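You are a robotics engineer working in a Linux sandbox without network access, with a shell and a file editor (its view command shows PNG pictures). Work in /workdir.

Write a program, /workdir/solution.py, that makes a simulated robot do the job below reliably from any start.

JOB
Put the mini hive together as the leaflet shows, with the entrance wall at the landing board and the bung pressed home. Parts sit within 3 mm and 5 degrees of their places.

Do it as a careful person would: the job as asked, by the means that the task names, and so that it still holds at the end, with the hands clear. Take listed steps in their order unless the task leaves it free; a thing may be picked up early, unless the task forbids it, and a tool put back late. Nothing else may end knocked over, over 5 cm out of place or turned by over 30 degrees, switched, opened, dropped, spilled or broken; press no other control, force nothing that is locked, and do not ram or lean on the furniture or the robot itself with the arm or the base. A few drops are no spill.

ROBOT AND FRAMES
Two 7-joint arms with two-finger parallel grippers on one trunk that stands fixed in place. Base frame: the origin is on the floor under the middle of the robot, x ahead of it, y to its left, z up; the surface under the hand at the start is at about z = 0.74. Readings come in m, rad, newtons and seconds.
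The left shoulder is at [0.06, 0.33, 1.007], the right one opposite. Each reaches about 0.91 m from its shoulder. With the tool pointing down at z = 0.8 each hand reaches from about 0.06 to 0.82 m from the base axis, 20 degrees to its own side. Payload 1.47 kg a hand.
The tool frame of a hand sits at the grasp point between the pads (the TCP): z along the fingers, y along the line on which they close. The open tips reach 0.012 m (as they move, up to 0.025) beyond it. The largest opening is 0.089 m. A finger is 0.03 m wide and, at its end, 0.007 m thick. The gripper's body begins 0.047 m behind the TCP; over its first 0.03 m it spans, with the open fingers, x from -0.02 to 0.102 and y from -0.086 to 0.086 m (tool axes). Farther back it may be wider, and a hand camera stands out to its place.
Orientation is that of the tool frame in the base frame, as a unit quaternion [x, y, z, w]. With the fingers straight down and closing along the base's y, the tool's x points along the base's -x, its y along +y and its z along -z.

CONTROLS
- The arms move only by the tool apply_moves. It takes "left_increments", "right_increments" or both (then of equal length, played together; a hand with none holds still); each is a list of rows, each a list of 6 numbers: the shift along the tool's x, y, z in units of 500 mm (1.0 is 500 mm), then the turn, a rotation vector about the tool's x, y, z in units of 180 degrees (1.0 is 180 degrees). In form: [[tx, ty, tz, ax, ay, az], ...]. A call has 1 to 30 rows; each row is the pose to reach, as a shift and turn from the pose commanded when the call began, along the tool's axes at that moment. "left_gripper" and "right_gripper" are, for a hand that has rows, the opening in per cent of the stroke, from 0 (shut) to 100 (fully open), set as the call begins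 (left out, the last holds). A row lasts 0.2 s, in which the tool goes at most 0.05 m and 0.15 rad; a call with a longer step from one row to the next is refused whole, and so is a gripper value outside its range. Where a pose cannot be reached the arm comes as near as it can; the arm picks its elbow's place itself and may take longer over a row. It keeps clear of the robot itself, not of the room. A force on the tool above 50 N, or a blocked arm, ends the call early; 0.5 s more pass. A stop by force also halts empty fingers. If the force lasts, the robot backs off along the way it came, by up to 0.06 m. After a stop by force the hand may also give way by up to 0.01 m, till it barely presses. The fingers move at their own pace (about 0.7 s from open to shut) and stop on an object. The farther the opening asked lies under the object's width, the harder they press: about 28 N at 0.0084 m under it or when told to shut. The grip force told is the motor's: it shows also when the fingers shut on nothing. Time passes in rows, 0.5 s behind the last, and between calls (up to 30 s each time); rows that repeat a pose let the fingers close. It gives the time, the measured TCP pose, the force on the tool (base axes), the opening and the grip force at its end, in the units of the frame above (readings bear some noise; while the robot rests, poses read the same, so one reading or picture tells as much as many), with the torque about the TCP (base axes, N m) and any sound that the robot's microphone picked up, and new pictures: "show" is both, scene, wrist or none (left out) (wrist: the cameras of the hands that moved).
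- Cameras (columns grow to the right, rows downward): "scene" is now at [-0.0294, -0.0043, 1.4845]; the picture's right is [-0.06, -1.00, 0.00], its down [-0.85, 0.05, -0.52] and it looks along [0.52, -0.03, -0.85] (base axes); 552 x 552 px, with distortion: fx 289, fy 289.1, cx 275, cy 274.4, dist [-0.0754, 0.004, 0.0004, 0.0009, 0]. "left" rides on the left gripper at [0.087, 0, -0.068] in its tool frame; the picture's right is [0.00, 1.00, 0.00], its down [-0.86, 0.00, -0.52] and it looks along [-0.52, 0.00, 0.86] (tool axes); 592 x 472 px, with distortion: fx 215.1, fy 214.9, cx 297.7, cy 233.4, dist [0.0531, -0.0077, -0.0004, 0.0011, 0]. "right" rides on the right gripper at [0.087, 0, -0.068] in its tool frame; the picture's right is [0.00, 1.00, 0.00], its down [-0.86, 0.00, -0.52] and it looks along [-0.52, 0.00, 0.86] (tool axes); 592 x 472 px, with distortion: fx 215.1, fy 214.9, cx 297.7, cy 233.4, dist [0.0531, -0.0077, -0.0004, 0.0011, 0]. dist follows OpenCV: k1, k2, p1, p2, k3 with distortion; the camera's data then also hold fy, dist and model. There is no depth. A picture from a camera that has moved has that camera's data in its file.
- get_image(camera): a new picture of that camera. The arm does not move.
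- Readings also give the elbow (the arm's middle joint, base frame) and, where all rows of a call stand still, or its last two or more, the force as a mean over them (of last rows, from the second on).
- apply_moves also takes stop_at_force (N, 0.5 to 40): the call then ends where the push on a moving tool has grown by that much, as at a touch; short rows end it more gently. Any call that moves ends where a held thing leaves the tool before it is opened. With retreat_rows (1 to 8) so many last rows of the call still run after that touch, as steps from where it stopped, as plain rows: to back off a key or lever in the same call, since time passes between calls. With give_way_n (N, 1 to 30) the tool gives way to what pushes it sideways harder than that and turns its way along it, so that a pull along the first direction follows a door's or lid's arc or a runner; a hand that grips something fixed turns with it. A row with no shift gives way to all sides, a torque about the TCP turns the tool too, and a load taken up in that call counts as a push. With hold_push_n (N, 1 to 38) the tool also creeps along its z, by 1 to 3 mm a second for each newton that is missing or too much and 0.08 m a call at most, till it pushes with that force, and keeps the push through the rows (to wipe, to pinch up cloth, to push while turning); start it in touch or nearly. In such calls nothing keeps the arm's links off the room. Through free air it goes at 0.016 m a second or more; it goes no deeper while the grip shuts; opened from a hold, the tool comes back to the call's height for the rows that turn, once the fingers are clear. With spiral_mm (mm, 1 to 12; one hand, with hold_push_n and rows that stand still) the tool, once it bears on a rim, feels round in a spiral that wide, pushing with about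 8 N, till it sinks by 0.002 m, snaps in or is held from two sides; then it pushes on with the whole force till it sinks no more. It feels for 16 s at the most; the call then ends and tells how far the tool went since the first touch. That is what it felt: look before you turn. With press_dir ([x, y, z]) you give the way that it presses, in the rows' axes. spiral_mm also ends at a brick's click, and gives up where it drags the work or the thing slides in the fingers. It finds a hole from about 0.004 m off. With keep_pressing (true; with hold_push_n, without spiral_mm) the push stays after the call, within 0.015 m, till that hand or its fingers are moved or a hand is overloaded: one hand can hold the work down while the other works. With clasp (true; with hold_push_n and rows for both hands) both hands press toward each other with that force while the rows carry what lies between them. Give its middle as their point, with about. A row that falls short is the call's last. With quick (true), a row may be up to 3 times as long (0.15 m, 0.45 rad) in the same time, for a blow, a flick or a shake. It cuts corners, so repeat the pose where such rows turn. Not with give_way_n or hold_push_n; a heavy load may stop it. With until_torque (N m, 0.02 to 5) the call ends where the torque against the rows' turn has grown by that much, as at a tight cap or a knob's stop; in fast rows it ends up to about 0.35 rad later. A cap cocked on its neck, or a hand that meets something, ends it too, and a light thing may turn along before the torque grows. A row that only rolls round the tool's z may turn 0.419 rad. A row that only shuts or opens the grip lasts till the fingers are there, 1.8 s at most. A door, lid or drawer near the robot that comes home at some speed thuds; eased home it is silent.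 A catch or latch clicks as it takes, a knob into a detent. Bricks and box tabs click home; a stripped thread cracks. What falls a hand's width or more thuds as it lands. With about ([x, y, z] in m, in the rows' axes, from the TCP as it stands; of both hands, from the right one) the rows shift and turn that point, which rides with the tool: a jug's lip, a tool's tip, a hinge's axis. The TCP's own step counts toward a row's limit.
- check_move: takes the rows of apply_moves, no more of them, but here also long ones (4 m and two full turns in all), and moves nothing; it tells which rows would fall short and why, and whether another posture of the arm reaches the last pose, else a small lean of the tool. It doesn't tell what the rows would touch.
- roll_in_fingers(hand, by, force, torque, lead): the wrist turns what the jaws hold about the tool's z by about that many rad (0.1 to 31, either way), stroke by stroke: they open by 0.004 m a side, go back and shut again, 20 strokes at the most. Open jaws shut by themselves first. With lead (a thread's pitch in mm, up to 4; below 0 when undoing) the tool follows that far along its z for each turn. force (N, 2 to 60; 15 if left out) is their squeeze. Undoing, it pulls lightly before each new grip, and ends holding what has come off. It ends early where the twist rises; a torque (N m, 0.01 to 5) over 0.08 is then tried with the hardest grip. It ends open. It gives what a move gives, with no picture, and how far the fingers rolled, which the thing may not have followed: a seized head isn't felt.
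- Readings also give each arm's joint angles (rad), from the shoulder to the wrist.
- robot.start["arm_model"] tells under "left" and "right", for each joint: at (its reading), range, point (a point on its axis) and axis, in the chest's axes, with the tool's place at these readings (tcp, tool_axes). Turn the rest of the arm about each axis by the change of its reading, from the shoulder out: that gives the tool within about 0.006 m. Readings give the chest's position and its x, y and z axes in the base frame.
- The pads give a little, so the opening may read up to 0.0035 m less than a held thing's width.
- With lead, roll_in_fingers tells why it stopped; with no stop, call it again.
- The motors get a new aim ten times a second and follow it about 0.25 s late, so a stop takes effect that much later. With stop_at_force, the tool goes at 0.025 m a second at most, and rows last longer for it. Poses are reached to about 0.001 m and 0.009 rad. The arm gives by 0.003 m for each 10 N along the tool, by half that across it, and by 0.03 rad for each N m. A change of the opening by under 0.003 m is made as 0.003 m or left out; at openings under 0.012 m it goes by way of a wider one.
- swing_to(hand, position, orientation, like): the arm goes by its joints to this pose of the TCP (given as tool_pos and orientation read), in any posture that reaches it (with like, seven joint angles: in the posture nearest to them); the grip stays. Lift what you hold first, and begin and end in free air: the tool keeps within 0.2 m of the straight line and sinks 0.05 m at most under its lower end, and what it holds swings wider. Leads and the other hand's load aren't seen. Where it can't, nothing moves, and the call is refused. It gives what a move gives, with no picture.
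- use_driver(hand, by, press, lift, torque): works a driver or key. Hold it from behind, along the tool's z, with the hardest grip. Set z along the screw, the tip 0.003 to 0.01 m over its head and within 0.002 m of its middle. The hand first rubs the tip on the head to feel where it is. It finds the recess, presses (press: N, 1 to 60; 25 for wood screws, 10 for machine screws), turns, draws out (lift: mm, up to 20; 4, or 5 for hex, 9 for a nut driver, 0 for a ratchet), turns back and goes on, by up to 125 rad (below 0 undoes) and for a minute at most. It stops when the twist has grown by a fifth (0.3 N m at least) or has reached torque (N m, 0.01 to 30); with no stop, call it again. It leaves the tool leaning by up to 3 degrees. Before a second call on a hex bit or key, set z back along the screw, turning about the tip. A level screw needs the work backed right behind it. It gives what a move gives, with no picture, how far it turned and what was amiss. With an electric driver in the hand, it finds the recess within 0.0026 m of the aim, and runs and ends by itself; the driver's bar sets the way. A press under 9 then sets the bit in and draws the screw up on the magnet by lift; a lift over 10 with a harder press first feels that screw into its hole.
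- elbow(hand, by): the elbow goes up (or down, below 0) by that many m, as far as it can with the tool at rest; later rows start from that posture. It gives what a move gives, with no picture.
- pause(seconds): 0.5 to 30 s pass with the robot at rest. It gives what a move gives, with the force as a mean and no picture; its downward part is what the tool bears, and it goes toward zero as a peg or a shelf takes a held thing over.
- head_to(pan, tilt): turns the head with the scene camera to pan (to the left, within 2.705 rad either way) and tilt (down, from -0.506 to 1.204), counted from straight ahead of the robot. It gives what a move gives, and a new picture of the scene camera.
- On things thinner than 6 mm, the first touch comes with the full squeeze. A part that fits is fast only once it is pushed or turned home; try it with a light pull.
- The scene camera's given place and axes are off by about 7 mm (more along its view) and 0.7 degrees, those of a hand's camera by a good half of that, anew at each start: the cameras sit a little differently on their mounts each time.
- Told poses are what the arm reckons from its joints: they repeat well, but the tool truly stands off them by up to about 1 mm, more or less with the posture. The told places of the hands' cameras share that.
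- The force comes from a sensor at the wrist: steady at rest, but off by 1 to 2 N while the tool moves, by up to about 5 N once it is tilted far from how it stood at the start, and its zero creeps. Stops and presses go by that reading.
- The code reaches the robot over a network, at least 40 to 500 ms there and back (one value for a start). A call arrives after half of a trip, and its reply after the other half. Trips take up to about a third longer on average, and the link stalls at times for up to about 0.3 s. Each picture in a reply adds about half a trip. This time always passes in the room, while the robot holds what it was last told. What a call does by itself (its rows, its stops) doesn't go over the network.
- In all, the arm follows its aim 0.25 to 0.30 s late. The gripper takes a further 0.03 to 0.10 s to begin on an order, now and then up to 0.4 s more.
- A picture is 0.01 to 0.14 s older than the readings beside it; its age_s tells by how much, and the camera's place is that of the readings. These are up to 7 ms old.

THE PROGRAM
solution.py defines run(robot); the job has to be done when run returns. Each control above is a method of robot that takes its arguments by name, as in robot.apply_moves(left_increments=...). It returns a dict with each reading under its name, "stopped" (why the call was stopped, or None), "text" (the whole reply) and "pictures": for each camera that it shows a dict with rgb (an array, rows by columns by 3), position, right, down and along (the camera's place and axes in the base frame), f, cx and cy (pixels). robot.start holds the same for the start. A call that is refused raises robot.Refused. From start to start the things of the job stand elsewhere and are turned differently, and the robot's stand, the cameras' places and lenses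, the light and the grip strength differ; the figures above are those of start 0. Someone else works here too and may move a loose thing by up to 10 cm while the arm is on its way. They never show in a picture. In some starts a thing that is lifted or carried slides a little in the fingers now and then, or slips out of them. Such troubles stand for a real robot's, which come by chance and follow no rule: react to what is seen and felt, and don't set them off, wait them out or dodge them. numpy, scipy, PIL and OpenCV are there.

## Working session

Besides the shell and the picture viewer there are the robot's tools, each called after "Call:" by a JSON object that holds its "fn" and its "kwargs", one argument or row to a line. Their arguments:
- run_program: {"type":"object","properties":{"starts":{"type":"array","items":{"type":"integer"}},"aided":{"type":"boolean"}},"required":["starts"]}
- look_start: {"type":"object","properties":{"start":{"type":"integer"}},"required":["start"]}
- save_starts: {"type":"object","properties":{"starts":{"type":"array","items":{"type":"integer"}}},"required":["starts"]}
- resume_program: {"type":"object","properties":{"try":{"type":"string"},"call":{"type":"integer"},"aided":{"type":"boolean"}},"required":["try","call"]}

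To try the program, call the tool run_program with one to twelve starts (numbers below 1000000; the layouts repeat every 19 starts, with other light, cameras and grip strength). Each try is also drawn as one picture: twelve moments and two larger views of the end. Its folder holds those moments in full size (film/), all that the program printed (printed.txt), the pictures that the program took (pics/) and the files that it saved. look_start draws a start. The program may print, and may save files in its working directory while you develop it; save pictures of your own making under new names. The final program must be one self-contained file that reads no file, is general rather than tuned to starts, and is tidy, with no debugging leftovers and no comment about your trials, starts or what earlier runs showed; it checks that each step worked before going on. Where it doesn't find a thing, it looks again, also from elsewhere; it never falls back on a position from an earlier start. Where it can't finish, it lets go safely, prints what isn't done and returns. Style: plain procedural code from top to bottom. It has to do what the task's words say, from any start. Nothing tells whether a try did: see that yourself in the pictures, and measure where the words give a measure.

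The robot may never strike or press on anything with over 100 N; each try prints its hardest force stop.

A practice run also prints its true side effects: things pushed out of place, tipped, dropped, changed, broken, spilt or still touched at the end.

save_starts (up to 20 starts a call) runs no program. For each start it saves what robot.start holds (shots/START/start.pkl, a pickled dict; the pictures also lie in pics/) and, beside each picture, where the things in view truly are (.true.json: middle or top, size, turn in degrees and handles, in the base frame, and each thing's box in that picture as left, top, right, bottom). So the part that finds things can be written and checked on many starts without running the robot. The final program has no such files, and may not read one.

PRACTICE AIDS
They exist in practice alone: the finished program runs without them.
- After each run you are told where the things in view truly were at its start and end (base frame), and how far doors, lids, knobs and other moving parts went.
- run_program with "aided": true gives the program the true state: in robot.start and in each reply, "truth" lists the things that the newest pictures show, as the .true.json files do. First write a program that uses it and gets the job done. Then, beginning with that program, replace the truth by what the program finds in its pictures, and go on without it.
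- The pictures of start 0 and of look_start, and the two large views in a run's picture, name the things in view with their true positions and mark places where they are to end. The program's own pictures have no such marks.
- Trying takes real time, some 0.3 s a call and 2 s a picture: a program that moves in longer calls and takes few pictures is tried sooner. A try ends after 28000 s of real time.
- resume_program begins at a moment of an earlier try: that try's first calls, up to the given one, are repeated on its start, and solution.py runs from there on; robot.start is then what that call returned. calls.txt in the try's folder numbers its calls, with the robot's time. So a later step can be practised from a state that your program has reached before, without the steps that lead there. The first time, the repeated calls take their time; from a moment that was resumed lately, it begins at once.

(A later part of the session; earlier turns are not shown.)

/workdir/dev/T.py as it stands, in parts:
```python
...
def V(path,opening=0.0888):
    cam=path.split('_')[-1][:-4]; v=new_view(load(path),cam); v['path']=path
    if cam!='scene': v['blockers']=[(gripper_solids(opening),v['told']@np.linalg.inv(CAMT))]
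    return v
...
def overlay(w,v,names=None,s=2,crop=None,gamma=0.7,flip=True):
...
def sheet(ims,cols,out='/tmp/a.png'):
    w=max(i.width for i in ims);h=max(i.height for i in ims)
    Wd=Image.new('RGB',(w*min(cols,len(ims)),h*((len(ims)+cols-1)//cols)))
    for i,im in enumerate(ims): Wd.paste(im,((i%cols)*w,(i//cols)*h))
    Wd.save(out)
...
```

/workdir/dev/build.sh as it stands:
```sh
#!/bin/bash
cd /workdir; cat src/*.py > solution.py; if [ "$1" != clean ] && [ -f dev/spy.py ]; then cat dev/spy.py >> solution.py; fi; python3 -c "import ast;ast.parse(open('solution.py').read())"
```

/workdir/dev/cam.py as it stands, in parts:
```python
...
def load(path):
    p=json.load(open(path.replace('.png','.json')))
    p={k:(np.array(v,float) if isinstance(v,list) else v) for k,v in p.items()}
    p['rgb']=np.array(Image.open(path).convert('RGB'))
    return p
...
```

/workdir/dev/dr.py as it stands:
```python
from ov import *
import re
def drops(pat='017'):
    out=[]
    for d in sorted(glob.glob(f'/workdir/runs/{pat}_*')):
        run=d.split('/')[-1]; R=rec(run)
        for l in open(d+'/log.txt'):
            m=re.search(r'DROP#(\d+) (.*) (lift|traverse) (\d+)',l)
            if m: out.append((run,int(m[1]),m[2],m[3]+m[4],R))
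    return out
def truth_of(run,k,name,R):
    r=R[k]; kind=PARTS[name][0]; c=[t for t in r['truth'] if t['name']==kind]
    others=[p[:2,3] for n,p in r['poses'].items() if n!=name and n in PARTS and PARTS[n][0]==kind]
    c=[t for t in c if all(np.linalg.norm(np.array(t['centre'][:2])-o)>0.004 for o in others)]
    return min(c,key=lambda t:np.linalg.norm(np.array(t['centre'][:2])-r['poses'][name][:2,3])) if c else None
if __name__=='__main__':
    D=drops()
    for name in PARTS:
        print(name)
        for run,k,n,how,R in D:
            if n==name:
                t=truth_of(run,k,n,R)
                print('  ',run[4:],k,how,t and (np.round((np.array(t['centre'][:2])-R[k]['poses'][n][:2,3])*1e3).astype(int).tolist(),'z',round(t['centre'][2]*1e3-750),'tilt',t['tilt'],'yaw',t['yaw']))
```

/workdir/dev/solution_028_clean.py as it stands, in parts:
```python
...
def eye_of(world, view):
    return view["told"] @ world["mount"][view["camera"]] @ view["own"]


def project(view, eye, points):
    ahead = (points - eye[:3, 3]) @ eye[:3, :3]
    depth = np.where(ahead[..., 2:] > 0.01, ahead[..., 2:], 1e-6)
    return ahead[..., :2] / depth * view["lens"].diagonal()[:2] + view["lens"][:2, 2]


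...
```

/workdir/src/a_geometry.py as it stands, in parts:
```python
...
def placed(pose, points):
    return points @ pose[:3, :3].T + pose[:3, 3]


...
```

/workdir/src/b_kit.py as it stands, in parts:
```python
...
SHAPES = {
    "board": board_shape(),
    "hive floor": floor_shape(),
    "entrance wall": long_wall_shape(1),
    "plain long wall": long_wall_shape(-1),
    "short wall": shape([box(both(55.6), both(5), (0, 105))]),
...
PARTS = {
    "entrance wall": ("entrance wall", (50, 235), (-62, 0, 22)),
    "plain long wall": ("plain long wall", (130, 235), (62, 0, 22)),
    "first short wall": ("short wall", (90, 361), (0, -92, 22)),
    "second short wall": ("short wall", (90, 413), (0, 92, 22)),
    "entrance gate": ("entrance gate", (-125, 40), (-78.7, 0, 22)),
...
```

```bash
cd /workdir/dev; export OMP_NUM_THREADS=1 OPENBLAS_NUM_THREADS=1; cat T.py; cat spy.py; cat brief.py; cat acc.py; (timeout 560 python3 plantest.py 0 1 2 3 4 5 6 7 8 > /tmp/p1.txt 2>&1 &  timeout 560 python3 plantest.py 9 10 11 12 13 14 15 16 17 18 > /tmp/p2.txt 2>&1; wait); cat /tmp/p1.txt /tmp/p2.txt
```

```text
import glob,json,sys,pickle,time
import numpy as np
exec(''.join(open(f).read() for f in sorted(glob.glob('/workdir/src/*.py'))))
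from cam import load
from PIL import Image, ImageDraw
np.set_printoptions(precision=2,suppress=True,linewidth=170)
CAMT=np.eye(4); CAMT[:3,:3]=np.array([[0,1,0],[-0.8557,0,-0.5175],[-0.5175,0,0.8557]]).T; CAMT[:3,3]=0.087,0,-0.068
def V(path,opening=0.0888):
    cam=path.split('_')[-1][:-4]; v=new_view(load(path),cam); v['path']=path
    if cam!='scene': v['blockers']=[(gripper_solids(opening),v['told']@np.linalg.inv(CAMT))]
    return v
def W0(start):
    t={x['name']:x for x in json.load(open(f'/workdir/shots/{start%19}/pics/000_scene.true.json'))['things']}
    b=shift(*t['mini hive work board']['centre'][:2],0.75)
    th={'board':b,'hive floor':b@JIG}
    w={'things':{k:{'shape':SHAPES[k],'pose':p} for k,p in th.items()},'mount':{c:np.eye(4) for c in ('left','right','scene')},'truth':t}
    for n,(kind,h,_) in PARTS.items():
        p=b@shift(h[0]*MM,h[1]*MM,0) if h else shift(*t[n]['centre'][:2],t[n]['foot_top_z'][0])@turn(Z*(t[n]['yaw']+90)*DEG)
        w['things'][n]={'shape':SHAPES[kind],'pose':p}
    return w
def overlay(w,v,names=None,s=2,crop=None,gamma=0.7,flip=True):
    im=(255*(v['image']/255)**gamma).astype(np.uint8); H,Wd=im.shape[:2]
    I=Image.fromarray(im).resize((Wd*s,H*s),Image.BICUBIC); d=ImageDraw.Draw(I)
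    for n in names or w['things']:
        m=measure(w,v,n,3)
        if not m: continue
        off,wt,P,_=misfit(w,m,1.5); uv=(project(v,eye_of(w,v),P)+0.5)*s-0.5
        for (x,y),k in zip(uv,wt): d.rectangle([x-0.5,y-0.5,x+0.5,y+0.5],fill=(0,255,255) if k>0.4 else (255,0,0))
    if crop: I=I.crop([c*s for c in crop])
    return I.rotate(180) if flip and v['camera']!='scene' else I
def sheet(ims,cols,out='/tmp/a.png'):
    w=max(i.width for i in ims);h=max(i.height for i in ims)
    Wd=Image.new('RGB',(w*min(cols,len(ims)),h*((len(ims)+cols-1)//cols)))
    for i,im in enumerate(ims): Wd.paste(im,((i%cols)*w,(i//cols)*h))
    Wd.save(out)
def tw(a,b): t=twist_between(a,b); return np.r_[t[:3]/MM,t[3:]/DEG]
def rectify(w,v,pose,o,ax,ay,nx,ny,s=10,g=0.7):
    u,t=np.meshgrid(np.arange(nx*s)/s,np.arange(ny*s)/s); P=(np.array(o)+u[...,None]*ax+t[...,None]*ay)*MM
    px=project(v,eye_of(w,v),placed(pose,P)).astype(np.float32); im=cv2.remap(v['image'],px[...,0],px[...,1],cv2.INTER_CUBIC).clip(0,255)
    I=Image.fromarray((255*(im/im.max())**g).astype(np.uint8)); d=ImageDraw.Draw(I)
    for k in range(0,nx): d.line([k*s,0,k*s,16 if k%10==0 else 9 if k%5==0 else 4],fill='red')
    for k in range(0,ny): d.line([0,k*s,16 if k%10==0 else 9 if k%5==0 else 4,k*s],fill='red')
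    return I


# ======== DEV ONLY ========
import pickle as _pk, time as _tm, os as _os, traceback as _tb
_L = open("log.txt", "w"); _S = {"calls": 0, "job": None, "truth": None, "t": 0, "depth": 0}; _REC = []
def _log(*a): print("%4d %5.0f" % (_S["calls"], _S["t"]), *a, file=_L, flush=True)
def _tw(a, b):
    t = twist_between(a, b); return "[%.1f %.1f %.1f | %.2f %.2f %.2f]" % (*(t[:3] / MM), *(t[3:] / DEG))
class _Spy:
    def __init__(s, r): s._r = r; s.start = r.start; s.Refused = r.Refused
    def __getattr__(s, k):
        f = getattr(s._r, k)
        def g(**kw):
            _S["calls"] += 1
            try: r = f(**kw)
            except s.Refused as e: _log("   STOP refused", k, str(e)[:200]); raise
            _S["t"] = r.get("t", _S["t"])
            if r.get("truth"): _S["truth"] = r["truth"]
            if k == "swing_to": _log("   swing", kw["hand"])
            if r.get("stopped") and "as much as was asked" not in r["stopped"]: _log("   STOP", k, r["stopped"])
            for ln in r.get("text", "").split("\n"):
                if any(w in ln for w in ("sound", "heard", "reach", "click", "thud", "slid", "slip")): _log("   TEXT", ln[:200])
            return r
        return g
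def _wrap(name, after):
    f = globals()[name]
    def g(*a, **k):
        pre = after(None, None, *a, **k) if getattr(after, "pre", 0) else None
        r = f(*a, **k); after(r, pre or {}, *a, **k); return r
    globals()[name] = g
_fit, _search, _look, _run = fit, search, look, run
def look(job, camera):
    v = _look(job, camera); v["call"] = _S["calls"]; _S["job"] = job; return v
def _rec(world, views, names):
    _REC.append({"poses": {n: t["pose"].copy() for n, t in world["things"].items()}, "mount": dict(world["mount"]), "names": list(names), "truth": _S["truth"], "plan": _S.get("plan"),
                 "views": [{k: v.get(k) for k in ("call", "camera", "own", "blockers", "told")} for v in views]})
def fit(world, views, doubts, *a, **k):
    b = {n: world["things"][n]["pose"] for n in doubts}; r = _fit(world, views, doubts, *a, **k)
    if not _S["depth"]:
        _rec(world, views, doubts)
        for n in doubts: _log("   fit#%d" % (len(_REC) - 1), n, "q%.2f n%d" % r[n], _tw(b[n], world["things"][n]["pose"]))
        for v, _ in k.get("drifts", ()): _log("   own", _tw(np.eye(4), v["own"]))
    return r
def search(world, views, name, *a, **k):
    t = _tm.time(); _S["depth"] += 1; r = _search(world, views, name, *a, **k); _S["depth"] -= 1; _rec(world, views, [name]); p = world["things"][name]["pose"]
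    _log("   search#%d" % (len(_REC) - 1), name, "q%.2f n%d" % r, (p[:3, 3] * 1e3).round(1), "yaw %.1f tilt %.1f" % (np.degrees(np.arctan2(p[1, 0], p[0, 0])), np.degrees(np.arccos(min(1, p[2, 2])))), "%.1fs" % (_tm.time() - t))
    return r
def _a_lower(r, pre, job, hand, goal, step, force):
    rd = job["reading"]; _log("   lower", "TOUCH" if r else "free", "left %.1f" % ((tool_of(job, hand)[2, 3] - goal[2, 3]) / MM), "step %.0f" % (step / MM), "F", rd[hand + "_wrist_force"], "M", rd[hand + "_moment"])
_wrap("feel", _a_lower)
def _a_fing(r, pre, job, hand, o):
    if o < 0.088: _log("   fingers %.1f -> %.1f" % (o / MM, opening_of(job, hand) / MM), "F", job["reading"][hand + "_wrist_force"])
_wrap("set_fingers", _a_fing)
def _a_plan(r, pre, job, name, hand):
    if r is None: return _log("PLAN", name, hand, None)
    T = job["world"]["things"][name]["pose"] @ r["first"]
    _log("PLAN", name, r["hand"], "cost %.1f lean %.0f" % (r["cost"], np.degrees(np.arccos(np.clip(-T[2, 2], -1, 1)))), "x", T[:3, 0].round(1), "tcp", (r["tool"][:3, 3] / MM).round())
_wrap("plan_setting_in", _a_plan)
def _a_stand(r, pre, job, name, hand):
    _a_plan(r, pre, job, name, hand)
    if r: _log("STAND w%.0f gape %.0f slant %.0f room %.1f" % (r["width"] / MM, r["gape"] / MM, np.degrees(np.arcsin(abs(r["first"][:3, 2] @ r["tool"][:3, 1]))), r["room"] / MM), _tw(job["world"]["things"]["board"]["pose"], r["goal"]), "lean %.0f" % np.degrees(np.arccos(np.clip(-(r["goal"] @ r["tool"])[2, 2], -1, 1))))
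_wrap("plan_standing_up", _a_stand)
def _quiet(fname, label):
    f = globals()[fname]
    def g(world, views, *a, **k):
        name = a[0] if a else "cork bung"
        t = _tm.time(); _S["depth"] += 1; r = f(world, views, *a, **k); _S["depth"] -= 1; _rec(world, views, [name]); p = world["things"][name]["pose"]
        sh = world["things"][name]["shape"]; c = placed(p, (sh["low"] + sh["high"]) / 2)
        tr = [x for x in (_S["truth"] or []) if isinstance(x, dict) and "centre" in x]
        near = min(tr, key=lambda x: np.linalg.norm(c - x["centre"]), default=None)
        _log("   %s#%d" % (label, len(_REC) - 1), name, "q%.2f n%d" % r, (c * 1e3).round(1), "yaw %.1f tilt %.1f" % (np.degrees(np.arctan2(p[1, 0], p[0, 0])), np.degrees(np.arccos(np.clip(p[2, 2], -1, 1)))), "%.1fs" % (_tm.time() - t),
             *(("TRUE", near["name"], ((c - near["centre"]) * 1e3).round(1), near.get("tilt")) if near else ()))
        return r
    globals()[fname] = g
_quiet("search_tumbled", "TUMBLED"); _quiet("find_bung_tilt", "bungtilt")
def _a_sight(r, pre, job, name, plan):
    if "_t" not in plan: plan["_t"] = pre["t"]
    _log("   off seat", _tw(seat_near(job["world"], name, plan["goal"]) if plan["to hive"] else plan["goal"], job["world"]["things"][name]["pose"]), "" if pre["t"] is plan["tool"] else "SLID " + _tw(pre["t"], plan["tool"]))
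_a_sight0 = _a_sight
def _a_sight(r, pre, job, name, plan):
    if pre is None: _S["plan"] = {"grip": plan["tool"].copy(), "tool": tool_of(job, plan["hand"])}
    return {"t": plan["tool"]} if pre is None else _a_sight0(r, pre, job, name, plan)
_a_sight.pre = 1
def _a_watch(r, pre, job, hand):
    if _S.get("w") != (hand, job["post"][hand]): _log("WATCH", hand, job["post"][hand], _tw(job["world"]["things"]["hive floor"]["pose"], job["aim"][hand] @ shift(*CAMERA_SPOT)), np.round(job["reading"][hand + "_joint angles"], 1))
    _S["w"] = (hand, job["post"][hand])
_wrap("watch", _a_watch)
_M = Mishap
class Mishap(_M):
    def __init__(s, *a): _M.__init__(s, *a); _log("MISHAP", *a)
_wrap("sight", _a_sight)
def _a_home(r, pre, job, name, *a):
    p = job["world"]["things"][name]["pose"]; s = seat_near(job["world"], name, p)
    if name == "cork bung": c = job["world"]["things"]["crown board"]["pose"]; _log("   crown after press", _tw(seat_near(job["world"], "crown board", c), c))
    _log("HOME" if r and not apart(s, p, 2.5, 3) else "NOT HOME", name, _tw(s, p))
_wrap("seen_on_hive", _a_home)
def _a_survey(r, pre, job):
    for c in HANDS: _log("mount", c, _tw(np.eye(4), job["world"]["mount"][c]))
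    _log("board", _tw(np.eye(4), job["world"]["things"]["board"]["pose"]))
_wrap("survey", _a_survey)
_install, _survey = install, survey
_STATE = None
#STATE#
def install(job, name):
    if _STATE and name in _STATE["done"]: return True
    if _STATE and "lost" in _STATE:
        part = job["world"]["things"][name]; rested = part["pose"]; part["pose"] = shift(*_STATE.pop("lost")); job["aim"] = {h: tool_of(job, h) for h in HANDS}; job["post"] = dict.fromkeys(HANDS, "working")
        find_again(job, name, rested); _S["first"] = list(PARTS).index(name)
    _stop = _STATE and list(PARTS).index(name) - _S.get("first", 0) >= _STATE.get("only", 99)
    st = {k: v for k, v in job.items() if k not in ("robot", "reading", "world")}
    st["poses"] = {n: t["pose"] for n, t in job["world"]["things"].items()}; st["mount"] = job["world"]["mount"]; st["call"] = _S["calls"]
    st["start"] = {k: v for k, v in job["robot"].start.items() if k not in ("pictures", "truth")}
    _pk.dump(st, open("state_%d.pkl" % list(PARTS).index(name), "wb")); _log("==== STATE", list(PARTS).index(name), name)
    if _stop: raise Mishap("enough")
    return _install(job, name)
_DROP = {}
#DROP#
_take = take
def take(job, name, plan):
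    _take(job, name, plan)
    rng = _S.setdefault("rng", np.random.default_rng(int(abs(job["robot"].start["left_tool_pos"][0]) * 1e4) + _DROP.get("seed", 0)))
    if rng.random() >= _DROP.pop(name, 0): return
    hand = plan["hand"]; here = job["aim"][hand]; to = at_height(plan["goal"] @ plan["tool"], plan["lift"])
    if rng.random() < 0.5:
        down = rng.uniform(0.0, 0.3) * carry_height(name); glide(job, hand, raised(here, -down)); how = "lift -%.0f" % (down / MM)
    else:
        d = rng.uniform(0.01, 0.1); glide(job, hand, between(here[None], to[None], min(1, d / np.linalg.norm((to - here)[:3, 3])))[0]); how = "traverse %.0f" % (d / MM)
    set_fingers(job, hand, plan["width"] + 0.002); job["robot"].pause(seconds=1.0); set_fingers(job, hand, plan["width"] + 0.006)
    raise Mishap("DROPPED %s %s" % (name, how))
if "skip" in _DROP:
    _inst2 = install
    def install(job, name):
        try: return _inst2(job, name)
        except _M as e:
            _log("GAVE UP", name, e)
            if name in ("entrance wall", "plain long wall", "crown board"): raise
def survey(job):
    if not _STATE: return _survey(job)
    job["world"]["things"] = {n: {"shape": SHAPES[PARTS[n][0] if n in PARTS else n], "pose": p} for n, p in _STATE["poses"].items()}
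    job["world"]["mount"] = _STATE["mount"]; job["aim"] = _STATE["aim"]; job["post"] = _STATE["post"]; _S["calls"] = _STATE["call"]
def run(robot):
    spy = _Spy(robot)
    if _STATE: spy.start = {**_STATE["start"], **robot.start}
    t = _tm.time()
    try: _run(spy)
    finally:
        _log("real %.0f s, cpu %.0f s" % (_tm.time() - t, _tm.process_time())); _pk.dump(_REC, open("rec.pkl", "wb"))
import sys,re,glob
for d in sorted(sum((glob.glob(f'/workdir/runs/{a}*') for a in sys.argv[1:]),[])):
    L=open(d+'/log.txt').read().split('\n'); out=[]; cur=None
    for l in L:
        b=l[11:].strip()
        if b.startswith('==== STATE'): cur={'n':b.split()[2],'tr':-1,'x':[],'p':''}; out.append(cur); continue
        if cur is None:
            if b.startswith(('MISHAP','STOP')): print('   ',b)
            continue
        if b.startswith('PLAN'):
            m=re.search(r'(left|right) cost ([\d.]+) lean (\d+)',b); cur['p']+=(m[1][0].upper()+m[3]) if m else '-'
        if b.startswith('off seat'): cur['tr']+=1
        if 'SLID' in b: cur['x'].append(b[b.index('SLID'):])
        if b.startswith(('MISHAP','STOP','NOT HOME')): cur['x'].append(b[:90])
        if b.startswith('TEXT'): cur['x'].append('reach' if 'reach' in b else b[5:40])
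    print(d.split('/')[-1],L[-2][:60])
    print('   ',' '.join('%s:%s%s%s'%(c['n'],c['p'],'' if c['tr']==1 else 'x%d'%c['tr'],'' if not c['x'] else '{'+'; '.join(dict.fromkeys(c['x']))+'}') for c in out))
# true errors of installed parts against the true hive floor (aided runs; truth is rounded to 1 mm)
import sys,glob,pickle,collections
import numpy as np
np.set_printoptions(precision=1,suppress=True,linewidth=170)
S={'entrance wall':[(-58,0,74.5)],'plain long wall':[(58,0,74.5)],'short wall':[(0,92,74.5),(0,-92,74.5)],'entrance gate':[(-79.1,0,42)],'wax frame':[(0,y,77) for y in (64,32,0,-32)],'frame feeder':[(0,-64,77)],'crown board':[(0,0,138)],'cork bung':[(0,0,138)],'hive roof':[(0,0,156.5)]}
E=collections.defaultdict(list)
for d in sorted(sum((glob.glob(f'/workdir/runs/{a}*') for a in sys.argv[1:]),[])):
    R=pickle.load(open(d+'/rec.pkl','rb')); last={}; hive=None
    for r in R:
        T=r['truth'] or []
        for t in T:
            if t['name']=='hive floor': hive=np.array(t['centre'])*1e3+(19.1,0,-63.5); hy=t['yaw']
        for t in T:
            if t['name'] in S and hive is not None:
                for k,s in enumerate(S[t['name']]):
                    e=np.array(t['centre'])*1e3-hive-s
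                    if np.linalg.norm(e)<12: last[t['name'],k]=np.r_[e,(t['yaw']-hy+90)%180-90,t.get('tilt',0)]
    for (n,k),e in last.items(): E[n].append(e)
    print(d.split('/')[-1],len(last),' '.join('%s%s'%(n.split()[-1],last[n,0][:3]) for n in ('crown board','cork bung','hive roof') if (n,0) in last),'worst %.1f'%max(np.linalg.norm(e[:3]) for e in last.values()))
for n,v in E.items():
    v=np.array(v); print('%-16s'%n,len(v),'mean',v.mean(0),'sd',v.std(0),'max',abs(v).max(0))
 0 [ 0.42 -0.05]  L0/0 L0/0 L1/0 L0/0 L2/22 L3/12 L3/12 L3/12 L3/12 L4/0s R2/12 L!9/27s R1/0 23s
 1 [ 0.42 -0.2 ]  L1/0 L2/24 L6/34 L0/0 L3/22s L4/0 L3/12 L3/12 L6/24s L7/34 R2/0 R4/14 R0/0 17s
 2 [ 0.47 -0.05]  L1/12 L1/12 L2/12 L1/0 L2/22 L3/0 L2/0 L2/0 L4/0s L3/12 R1/0 R3/14 R1/0 17s
 3 [ 0.42 -0.2 ]  L1/0 L2/24 L6/43 L0/0 L3/22s L3/0 L3/12 L3/12 L6/24s L7/34 R2/0 R3/0 R0/0 14s
 4 [ 0.57 -0.15]  L2/24 R!8/43s R!8/43s L1/12 L2/22 L4/24 L4/24 L5/24 L7/34s L8/43 R1/0 R3/0 R0/0 17s
 5 [ 0.57 -0.1 ]  L1/12 L7/43 L5/34 L1/12 L2/22 L3/12 L3/12 L4/24 L4/24 L6/34 R1/0 R3/0 R0/0 18s
 6 [ 0.42 -0.2 ]  L1/0 L2/24 L6/34 L1/0 L2/22 L3/0 L3/12 L3/12 L4/24 L6/34 R2/0s R4/14 R1/0 16s
 7 [ 0.52 -0.2 ]  L2/24 L7/43 R!4/24s L1/12 L3/22s L5/24 L4/24 L5/34 R!2/0 R!3/0 R1/0 R4/14 R0/0 19s
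 8 [ 0.47 -0.15]  L0/0 L2/24 L4/34 L0/0 L3/22s L3/0 L3/12 L3/12 L5/12 L6/24 R2/0s R3/0 R0/0 16s
 9 [ 0.47 -0.2 ]  L1/12 L3/34 L9/43 L1/12 L3/22s L4/12 L3/12 L4/24 L6/24 R!4/0 R!1/0 R!5/21 R!1/0 24s
10 [ 0.57 -0.2 ]  L3/34 R!6/34s R!4/34s L2/24 L3/30s L5/24 L5/34 L8/34 R!2/0 R!3/0 R1/0 R6/14 R1/0 21s
11 [ 0.52 -0.1 ]  L0/0 L3/34 L5/24s L0/0 L3/22s L3/0 L3/12 L2/12 L3/12 L5/24 R2/0s R3/14 R1/0 18s
12 [ 0.47 -0.2 ]  L1/12 L3/34 L9/43 L1/12 L3/22s L4/12 L3/12 L4/24 L7/24s L8/34 R2/0 R3/0 R1/0 15s
13 [ 0.42 -0.2 ]  L1/0 L2/24 L6/34 L0/0 L3/22s L4/0 L3/12 L3/12 L6/24s L7/34 R2/0 R5/28 R1/0 17s
14 [ 0.62 -0.1 ]  L2/24 L!23/58s L8/43 L2/12 L2/22 L5/24 L4/24 L5/24 L6/34 L8/43 R1/12 R3/14 R5/12 19s
15 [ 0.47 -0.15]  L0/0 L2/24 L4/34 L0/0 L2/22 L3/0 L3/12 L3/12 L4/24 L5/24 R1/0 R3/0 R0/0 17s
16 [ 0.52 -0.15]  L1/12 L5/34 L7/34 L1/12 L3/22s L4/12 L3/12 L4/24 L4/24 L7/34 R1/0 R7/8 R0/0 16s
17 [ 0.47 -0.15]  L0/0 L2/24 L4/34 L0/0 L2/22 L3/0 L3/12 L3/12 L4/24 L6/24 R1/0 R3/0 R0/0 16s
18 [ 0.57 -0.1 ]  L1/12s L7/43 L6/34 L1/12 L3/22s L4/12 L3/12 L4/24 L5/24 L7/34s R1/0 R3/0 R0/0 17s
```

```bash
cd /workdir; cat dev/lost.py; ls runs | tail -8; sed -n 50,75p runs/028_start104/calls.txt | cut -c1-160; grep -n "" runs/029_start104/log.txt | sed -n '/STATE 1 /,$p' | head -40 | cut -c1-200
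```

```text
# usage: lost.py RUN STATE_INDEX x y z [stop]   (the part was lost about there; the resumed program first looks for it)
import sys,base64,pickle,subprocess
subprocess.run(['/workdir/dev/build.sh'])
st=pickle.load(open(f'/workdir/runs/{sys.argv[1]}/state_{sys.argv[2]}.pkl','rb'))
st['lost']=[float(v) for v in sys.argv[3:6]]; st['only']=int(sys.argv[6]) if len(sys.argv)>6 else 99
s=open('/workdir/solution.py').read().replace('#STATE#','import base64 as _b\n_STATE = _pk.loads(_b.b64decode(%r))'%base64.b64encode(pickle.dumps(st)))
open('/workdir/solution.py','w').write(s)
028_start96
028_start97
028_start98
028_start99
029_start104
029_start96
030_start96
031_start96
50 92.6 s get_image
51 94.6 s apply_moves
52 95.7 s apply_moves
53 95.7 s get_image
54 96.6 s apply_moves
55 99.0 s apply_moves
56 100.5 s apply_moves
57 101.7 s apply_moves
58 103.2 s apply_moves
59 104.5 s apply_moves
60 106.1 s apply_moves
61 108.4 s apply_moves
62 109.6 s apply_moves
63 113.3 s apply_moves
64 113.4 s get_image
65 120.1 s swing_to
66 120.2 s get_image
67 126.0 s swing_to
68 126.1 s get_image
69 142.7 s apply_moves
70 144.3 s apply_moves
71 150.0 s apply_moves
72 153.2 s apply_moves
73 155.9 s apply_moves
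74 161.4 s apply_moves
75 166.5 s apply_moves
50:  54    92 ==== STATE 1 plain long wall
51:  55    93 PLAN plain long wall left cost 3.3 lean 34 x [ 0.  -0.8  0.6] tcp [-4. 14. 99.]
52:  57    97    fit#27 plain long wall q0.96 n89 [-0.3 -0.4 0.1 | 0.00 0.01 -0.13]
53:  58    99    fingers 32.0 -> 31.8 F [1.5, -1.5, 0.3]
54:  60   100    fit#28 plain long wall q0.96 n137 [-0.1 0.2 0.1 | 0.00 0.03 0.05]
55:  62   104    lower free left -0.3 step 5 F [1.6, -1.5, 0.1] M [0.19, 0.22, -0.13]
56:  63   105    fingers 0.0 -> 17.8 F [1.8, -1.6, 0.2]
57:  68   110    fit#29 hive floor q0.90 n123 [0.2 0.4 0.3 | -0.00 -0.00 0.06]
58:  68   110    fit#30 hive floor q0.90 n376 [-0.0 -0.0 -0.0 | 0.00 -0.00 0.00]
59:  68   110    own [0.3 0.6 -0.2 | 0.05 -0.07 0.04]
60:  68   110    search#31 plain long wall q0.83 n243 [ 602.3 -199.6  898.1] yaw -0.0 tilt 0.5 0.4s
61:  68   110    fit#32 plain long wall q0.82 n245 [0.2 0.4 0.7 | 0.10 -0.12 -0.07]
62:  68   110    off seat [-0.2 -0.9 125.1 | 0.05 -0.41 -0.07] 
63:  70   113    lower free left 0.6 step 5 F [1.4, -1.6, -0.7] M [0.22, 0.19, -0.12]
64:  72   113    fit#33 hive floor q0.91 n129 [-0.1 0.5 -0.0 | 0.00 -0.00 0.01]
65:  72   113    fit#34 hive floor q0.90 n372 [-0.0 -0.0 -0.0 | 0.00 -0.00 0.00]
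66:  72   113    own [0.5 0.4 -0.1 | 0.06 -0.06 0.04]
67:  72   113    search#35 plain long wall q0.86 n239 [ 602.8 -198.6  884. ] yaw -0.0 tilt 0.4 0.4s
68:  72   113    fit#36 plain long wall q0.85 n240 [-0.1 0.5 0.3 | 0.13 -0.07 -0.08]
69:  72   113    off seat [0.4 -0.2 111.2 | 0.00 -0.43 -0.07] 
70:  82   126    lower free left -0.5 step 1 F [1.3, -1.6, -0.6] M [0.24, 0.18, -0.11]
71:  83   131    lower free left -0.3 step 4 F [1.1, -1.2, 0.0] M [0.26, 0.14, -0.19]
72:  84   134    lower free left 3.9 step 1 F [1.9, -3.1, 3.8] M [0.37, 0.15, -0.16]
73:  85   135    fingers 22.5 -> 22.4 F [1.6, -1.7, 0.3]
74:  90   139    fit#37 hive floor q0.85 n272 [0.4 -0.6 -0.2 | -0.05 -0.02 0.03]
75:  90   139    fit#38 hive floor q0.90 n334 [-0.0 -0.0 -0.0 | 0.00 -0.00 0.00]
76:  90   139    own [0.5 0.5 0.1 | 0.05 -0.10 0.03]
77:  90   139    fit#39 plain long wall q0.86 n200 [0.4 0.6 0.2 | 0.40 -0.47 0.01]
78:  90   139 HOME plain long wall [0.4 0.6 0.2 | 0.40 -0.47 0.01]
79:  90   139 ==== STATE 2 first short wall
80:  91   140 PLAN first short wall left cost 9.0 lean 43 x [0.7 0.  0.7] tcp [-17.   0. 100.]
81:  93   148 PLAN first short wall right cost 2.7 lean 12 x [1.  0.  0.2] tcp [-5.  0. 99.]
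82:  97   156    fit#40 first short wall q1.00 n49 [0.3 0.4 -0.0 | -0.00 -0.00 0.06]
83:  98   158    fingers 24.0 -> 23.4 F [0.0, 0.3, -0.4]
84: 100   159    fit#41 first short wall q0.98 n73 [-0.3 -0.7 -0.0 | 0.00 -0.00 -0.08]
85: 102   162    lower free left -0.1 step 5 F [0.1, -0.2, -0.3] M [0.02, 0.01, 0.0]
86: 103   163    fingers 0.0 -> 10.1 F [-0.2, 0.0, 0.0]
87: 109   178    fingers 0.0 -> 0.0 F [0.6, -0.5, 0.4]
88: 109   178 WATCH left watching [-215.5 274.9 300.0 | 2.90 165.88 -22.73] [ 1.  -0.3 -0.4  2.4 -0.   0.8 -2.5]
89: 111   178    fit#42 hive floor q0.87 n206 [0.8 0.3 0.5 | 0.02 -0.04 -0.03]
```

```bash
cd /workdir; cat runs/028_start104/printed.txt; python3 dev/lost.py 029_start104 1 0.63 0.05 0.9 1; grep -c "" solution.py
```

```text
Starting over: the left hand was stopped in row 5 (left hand): the held thing left the tool; the commanded pose is now the measured one.
Stopped: the plain long wall is out of reach. Not put in: plain long wall, first short wall, second short wall, entrance gate, first wax frame, second wax frame, third wax frame, fourth wax frame, frame feeder, crown board, cork bung, hive roof.
1842
```

Call:
{"fn": "resume_program", "kwargs": {
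  "try": "028_start104",
  "call": 62,
  "aided": true
}}

```text
start 104: the program crashed; ended at 275 s after 55 calls; force stops 0; side effects: none; picture: runs/032_start104/film.png
truly, at the start (base frame, m): entrance wall middle [0.524, 0.035, 0.802], turned -90.0 degrees; short wall middle [0.56, 0.213, 0.802], turned -90.0 degrees; plain long wall middle [0.596, 0.035, 0.802], turned 90.0 degrees; short wall middle [0.56, 0.161, 0.802], turned -90.0 degrees; wax frame middle [0.375, 0.205, 0.797], turned -90.0 degrees; wax frame middle [0.375, 0.149, 0.797], turned -90.0 degrees; wax frame middle [0.375, 0.093, 0.797], turned -90.0 degrees; wax frame middle [0.375, 0.037, 0.797], turned -90.0 degrees; frame feeder middle [0.375, -0.019, 0.797], turned -90.0 degrees; entrance gate middle [0.345, -0.16, 0.77], turned -90.0 degrees; crown board middle [0.373, -0.49, 0.761], turned -90.0 degrees; hive roof middle [0.56, -0.49, 0.791], turned -90.0 degrees; cork bung middle [0.276, -0.277, 0.751], turned -173.0 degrees; hive floor middle [0.521, -0.2, 0.813], turned -90.0 degrees; mini hive work board middle [0.47, -0.2, 0.753], turned -90.0 degrees
truly, at the end (base frame, m): entrance wall middle [0.482, -0.2, 0.824], turned -90.0 degrees; short wall middle [0.56, 0.213, 0.802], turned -90.0 degrees; plain long wall middle [0.624, 0.049, 0.772], turned 90.0 degrees; short wall middle [0.56, 0.161, 0.802], turned -90.0 degrees; wax frame middle [0.375, 0.205, 0.797], turned -90.0 degrees; wax frame middle [0.375, 0.149, 0.797], turned -90.0 degrees; wax frame middle [0.375, 0.093, 0.797], turned -90.0 degrees; wax frame middle [0.375, 0.037, 0.797], turned -90.0 degrees; frame feeder middle [0.375, -0.019, 0.797], turned -90.0 degrees; entrance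 gate middle [0.345, -0.16, 0.77], turned -90.0 degrees; crown board middle [0.373, -0.49, 0.761], turned -90.0 degrees; hive roof middle [0.56, -0.49, 0.791], turned -90.0 degrees; cork bung middle [0.276, -0.277, 0.751], turned -173.0 degrees
Starting over: the plain long wall is not between the fingers.
Traceback (most recent call last):
  File "solution.py", line 1840, in run
    try: _run(spy)
         ~~~~^^^^^
  File "solution.py", line 1684, in run
    install(job, name)
    ~~~~~~~^^^^^^^^^^^
  File "solution.py", line 1810, in install
    return _install(job, name)
  File "solution.py", line 1660, in install
    plan, job["snapped"] = make_plan(job, name), False
                           ~~~~~~~~~^^^^^^^^^^^
  File "solution.py", line 1625, in make_plan
    plan = planner(job, name, hand)
  File "solution.py", line 1723, in g
    r = f(*a, **k); after(r, pre or {}, *a, **k); return r
  File "solution.py", line 1101, in plan_standing_up
    onward, part["pose"] = plan_standing_up(job, name, hand, 3) if upside_down else plan_setting_in(job, name, hand), lies
                           ~~~~~~~~~~~~~~~~^^^^^^^^^^^^^^^^^^^^
  File "solution.py", line 1723, in g
    r = f(*a, **k); after(r, pre or {}, *a, **k); return r
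                    ~~~~~^^^^^^^^^^^^^^^^^^^^^^^
TypeError: _a_stand() takes 5 positional arguments but 6 were given
```

```bash
cd /workdir; sed -i 's/def _a_stand(r, pre, job, name, hand):/def _a_stand(r, pre, job, name, hand, tries=0):/' dev/spy.py; cut -c1-220 runs/032_start104/log.txt; ls runs/032_start104/pics | head -50
```

```text
  59   122    swing left
  61   128    swing left
  62   128    TUMBLED#0 plain long wall q0.72 n306 [648.2  51.3 757.3] yaw -0.9 tilt 74.3 15.9s TRUE plain long wall [-7.8  0.3 -5.7] 106
  62   128 ==== STATE 1 plain long wall
  64   147    fingers 0.0 -> 0.0 F [0.5, -0.5, 0.3]
  64   147 WATCH right watching [-260.1 -234.2 300.0 | 11.50 164.42 20.91] [ 1.1 -1.5 -0.9  2.4 -0.9  1.6 -2.5]
  64   147 PLAN plain long wall left None
  66   152 PLAN plain long wall right None
  67   154 PLAN plain long wall left None
  68   156 PLAN plain long wall right cost 0.5 lean 0 x [-0.  1.  0.] tcp [-4.  0. 94.]
  68   156 PLAN plain long wall right cost 14.0 lean 20 x [-0.  1.  0.] tcp [ -4. -20. 114.]
  68   156 STAND w18 gape 48 slant 54 room 1.4 [100.0 240.0 0.0 | 0.00 0.00 -0.00] lean 0
  69   169 PLAN plain long wall left cost 3.6 lean 34 x [ 0.  -0.8  0.6] tcp [-4. 14. 99.]
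  69   169 PLAN plain long wall left cost 12.8 lean 28 x [ 0. -1. -0.] tcp [ -4.   0. 114.]
  69   169 STAND w18 gape 48 slant 46 room 0.7 [160.0 240.0 0.0 | 0.00 0.00 -0.00] lean 0
  72   187    fit#1 plain long wall q0.75 n115 [-3.1 0.1 -0.5 | 0.08 2.23 0.22]
  73   189    fingers 48.0 -> 48.3 F [0.0, 0.4, -0.2]
  75   190    fit#2 plain long wall q0.70 n169 [2.9 -0.7 1.1 | -0.37 -1.64 0.45]
  77   194    lower free left -0.3 step 5 F [0.0, 0.3, 0.0] M [-0.05, 0.0, -0.01]
  78   195    fingers 0.0 -> 23.4 F [-0.3, -0.9, 5.8]
  82   201 MISHAP the plain long wall is not between the fingers
  85   214    lower TOUCH left 59.0 step 4 F [-0.3, 0.1, -0.1] M [-0.04, 0.01, 0.0]
  87   216    lower TOUCH left 58.9 step 4 F [0.3, 0.0, 0.0] M [-0.07, -0.1, 0.02]
  89   219    lower TOUCH left 58.8 step 4 F [0.0, 0.0, -0.1] M [0.0, -0.01, 0.01]
  91   221    lower TOUCH left 58.8 step 4 F [0.0, 0.1, -0.1] M [-0.08, -0.05, 0.02]
  93   223    lower TOUCH left 58.7 step 4 F [0.0, 0.0, 0.2] M [-0.07, 0.01, -0.04]
  94   224    fingers 22.5 -> 22.4 F [-0.1, 0.3, -0.2]
 100   239    swing left
 102   244    swing left
 103   244    TUMBLED#3 plain long wall q0.70 n462 [621.7  49.7 773. ] yaw 179.3 tilt 111.3 17.3s TRUE plain long wall [-2.3  0.7  1. ] 114
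 105   265    fingers 0.0 -> 0.0 F [0.6, -0.2, 0.7]
 105   265 PLAN plain long wall left None
 107   271 PLAN plain long wall right None
 108   274 PLAN plain long wall left None
 109   275 PLAN plain long wall right cost 10.6 lean 66 x [-0.4 -0.  -0.9] tcp [ -4. -10.  98.]
 109   275 real 228 s, cpu 90 s
083_left.json
083_left.png
086_left.json
086_left.png
088_left.json
088_left.png
102_left.json
102_left.png
105_left.json
105_left.png
132_left.json
132_left.png
135_left.json
135_left.png
137_left.json
137_left.png
```

View /workdir/runs/032_start104/film.png

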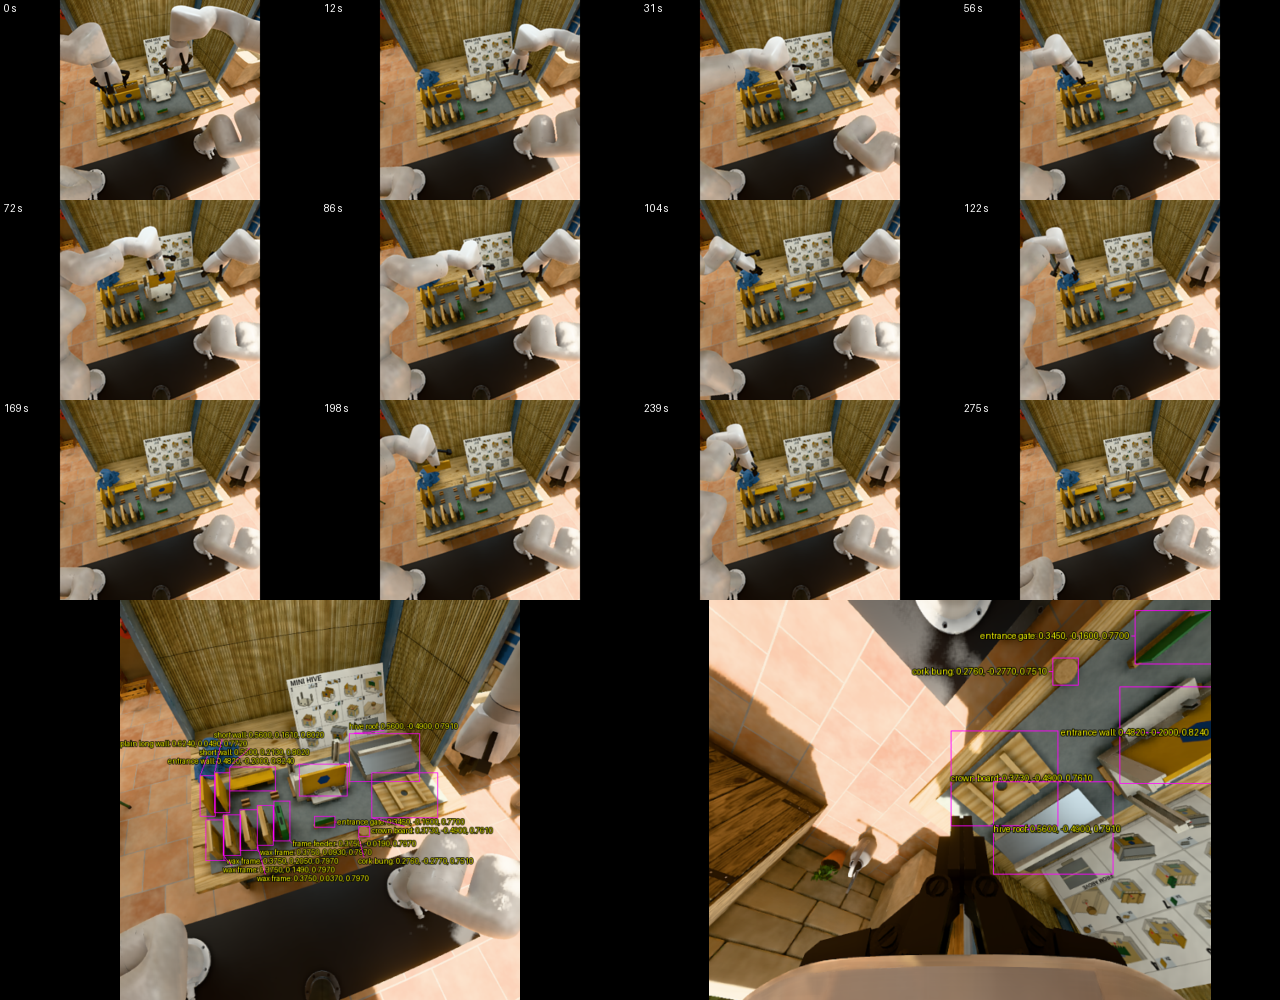

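```bash
cd /workdir; cat dev/ov.py; ls runs/032_start104/pics; ls runs/028_start104/pics | tail; cat dev/tp.py
```

```text
from T import *
import sys
def rec(run):
    return pickle.load(open(f'/workdir/runs/{run}/rec.pkl','rb'))
def picfile(run,call,cam):
    d=f'/workdir/runs/{run}/'
    if not call: return d+f'pics/000_{cam}.png'
    calls=[int(l.split()[0]) for l in open(d+'calls.txt') if 'get_image' in l or 'head_to' in l]
    fs=sorted((f for f in glob.glob(d+'pics/*.png') if '/000_' not in f),key=lambda f:int(f.split('/')[-1].split('_')[0]))
    if len(calls)!=len(fs):
        log=open(d+'log.txt').read().split('\n'); last=int([l for l in log if ' real ' in l][0].split()[0]); total=int(open(d+'calls.txt').read().strip().split('\n')[-1].split()[0])
        return fs[calls.index(call+total-last)-len(calls)]
    return fs[calls.index(call)]
def getw(run,k,R=None):
    r=(R or rec(run))[k]; w={'mount':r['mount'],'things':{}}
    for n,p in r['poses'].items(): w['things'][n]={'shape':packed_kit() if n=='kit' else SHAPES[PARTS[n][0] if n in PARTS else n],'pose':p}
    vs=[]
    for x in r['views']:
        v=V(picfile(run,x['call'],x['camera'])); v['told']=x.get('told',v['told']); v['own']=x['own']; v['blockers']=x['blockers']; vs.append(v)
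    return w,vs,r['names']
if __name__=='__main__':
    run=sys.argv[1]; R=rec(run); ims=[]; ks=sys.argv[2:]
    for k in ks:
        k,_,i=k.partition('.'); w,vs,names=getw(run,int(k),R)
        if 'hive floor' in w['things'] and 'hive floor' not in names: names=names+['hive floor']
        ims.append(overlay(w,vs[int(i or 0)],names,s=2 if len(ks)<5 else 1))
    sheet(ims,2 if len(ks)<5 else 3)
083_left.json
083_left.png
086_left.json
086_left.png
088_left.json
088_left.png
102_left.json
102_left.png
105_left.json
105_left.png
132_left.json
132_left.png
135_left.json
135_left.png
137_left.json
137_left.png
063_left.json
063_left.png
066_left.json
066_left.png
080_left.json
080_left.png
083_left.json
083_left.png
085_left.json
085_left.png
from dr import *
from multiprocessing import Pool
import os
def locate_any(world, views, name, last, reach): return 0,search_tumbled(world, views, name, last, last, reach)
def err(w,name,t):
    p=w['things'][name]['pose']; sh=w['things'][name]['shape']
    c=placed(p,(sh['low']+sh['high'])/2); e=(c-t['centre'])*1e3; tilt=np.degrees(np.arccos(np.clip(p[2,2],-1,1)))
    if 'short' in name: tilt=min(tilt,180-tilt)
    return e,tilt,np.linalg.norm(e)<4 and abs(tilt-t['tilt'])<4
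def world_of(run,k,R,name):
    w,vs,_=getw(run,k,R)
    for r2,k2,n2,_,_ in D:
        if r2==run and k2<k and os.path.exists(f'/workdir/dev/gt/{run}_{k2}.pkl'):
            w['things'][n2]={'shape':SHAPES[PARTS[n2][0]],'pose':pickle.load(open(f'/workdir/dev/gt/{run}_{k2}.pkl','rb'))}
    return w,vs
def one(run):
    out=[]
    for r2,k,name,how,R in D:
        if r2!=run or (len(sys.argv)>1 and '%s:%d'%(run[9:],k) not in sys.argv[1:]): continue
        w,vs=world_of(run,k,R,name); t=truth_of(run,k,name,R); t0=time.time()
        if t['centre'][2]<0.7 or (name=='crown board') or (name=='hive roof' and not t['tilt']): continue
        if os.environ.get('GT') and os.path.exists(f'/workdir/dev/gt/{run}_{k}.pkl'): continue
        sh=w['things'][name]['shape']
        j,r=locate_any(w,vs,name,*((shift(*(np.array(t['centre'])-(sh['low']+sh['high'])/2)),0.005) if os.environ.get('GT') else (w['things'][name]['pose'],0.15))); e,tilt,ok=err(w,name,t); p=w['things'][name]['pose']
        ok or print(run,k,flush=True,file=sys.stderr)
        pickle.dump(p,open(f'/tmp/found_{run}_{k}.pkl','wb')); f=f'/workdir/dev/gt/{run}_{k}.pkl'
        out.append('%s %s:%d %s q%.2f n%d #%d err %s tilt %.0f/%d %.0fs'%('ok ' if ok else 'BAD',run[9:],k,name,*r,j,e.round(),tilt,t['tilt'],time.time()-t0))
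        if 0:
            sh=w['things'][name]['shape']; locate_any(w,vs,name,shift(*(np.array(t['centre'])-(sh['low']+sh['high'])/2)),0.005); ok=err(w,name,t)[2]; out[-1]+=' gt %d'%ok
        if ok and not os.path.exists(f): pickle.dump(w['things'][name]['pose'],open(f,'wb'))
    return out
D=drops()
if __name__=='__main__':
    os.makedirs('gt',exist_ok=True)
    with Pool(2) as P: out=sum(P.map(one,sorted({d[0] for d in D}),1),[])
    print('\n'.join(o for o in out if o.startswith('BAD') or len(out)<14)); good=[o for o in out if o.startswith('ok')]; print(len(good),'of',len(out),'ok; q:',sorted(float(o.split(' q')[1][:4]) for o in good)[:12],'ranks',sorted(int(o.split('#')[1].split()[0]) for o in good)[-12:])
```

```bash
cd /workdir/dev; export OMP_NUM_THREADS=1 OPENBLAS_NUM_THREADS=1; cat > /tmp/v1.py <<'E'
import sys; sys.path.insert(0,'/workdir/dev')
from T import *
R=pickle.load(open('/workdir/runs/032_start104/rec.pkl','rb'))
def W(k,files):
    r=R[k]; w={'mount':r['mount'],'things':{}}
    for n,p in r['poses'].items(): w['things'][n]={'shape':SHAPES[PARTS[n][0] if n in PARTS else n],'pose':p}
    vs=[]
    for x,f in zip(r['views'],files):
        v=V('/workdir/runs/032_start104/pics/%s_left.png'%f); v['told']=x['told']; v['own']=x['own']; v['blockers']=x['blockers']; vs.append(v)
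    return w,vs
if __name__=='__main__':
    w,vs=W(0,('083','086','088'))
    ims=[]
    for v in vs:
        c=project(v,eye_of(w,v),placed(w['things']['plain long wall']['pose'],np.array([0,0,0.05]))).astype(int)
        crop=(c[0]-110,c[1]-85,c[0]+110,c[1]+85)
        ims.append(overlay(w,v,['board'][:0] or ['entrance gate'],s=3,crop=crop)); ims.append(overlay(w,v,['plain long wall'],s=3,crop=crop))
    sheet(ims,2)
E
python3 /tmp/v1.py
```

```text
(no output)
```

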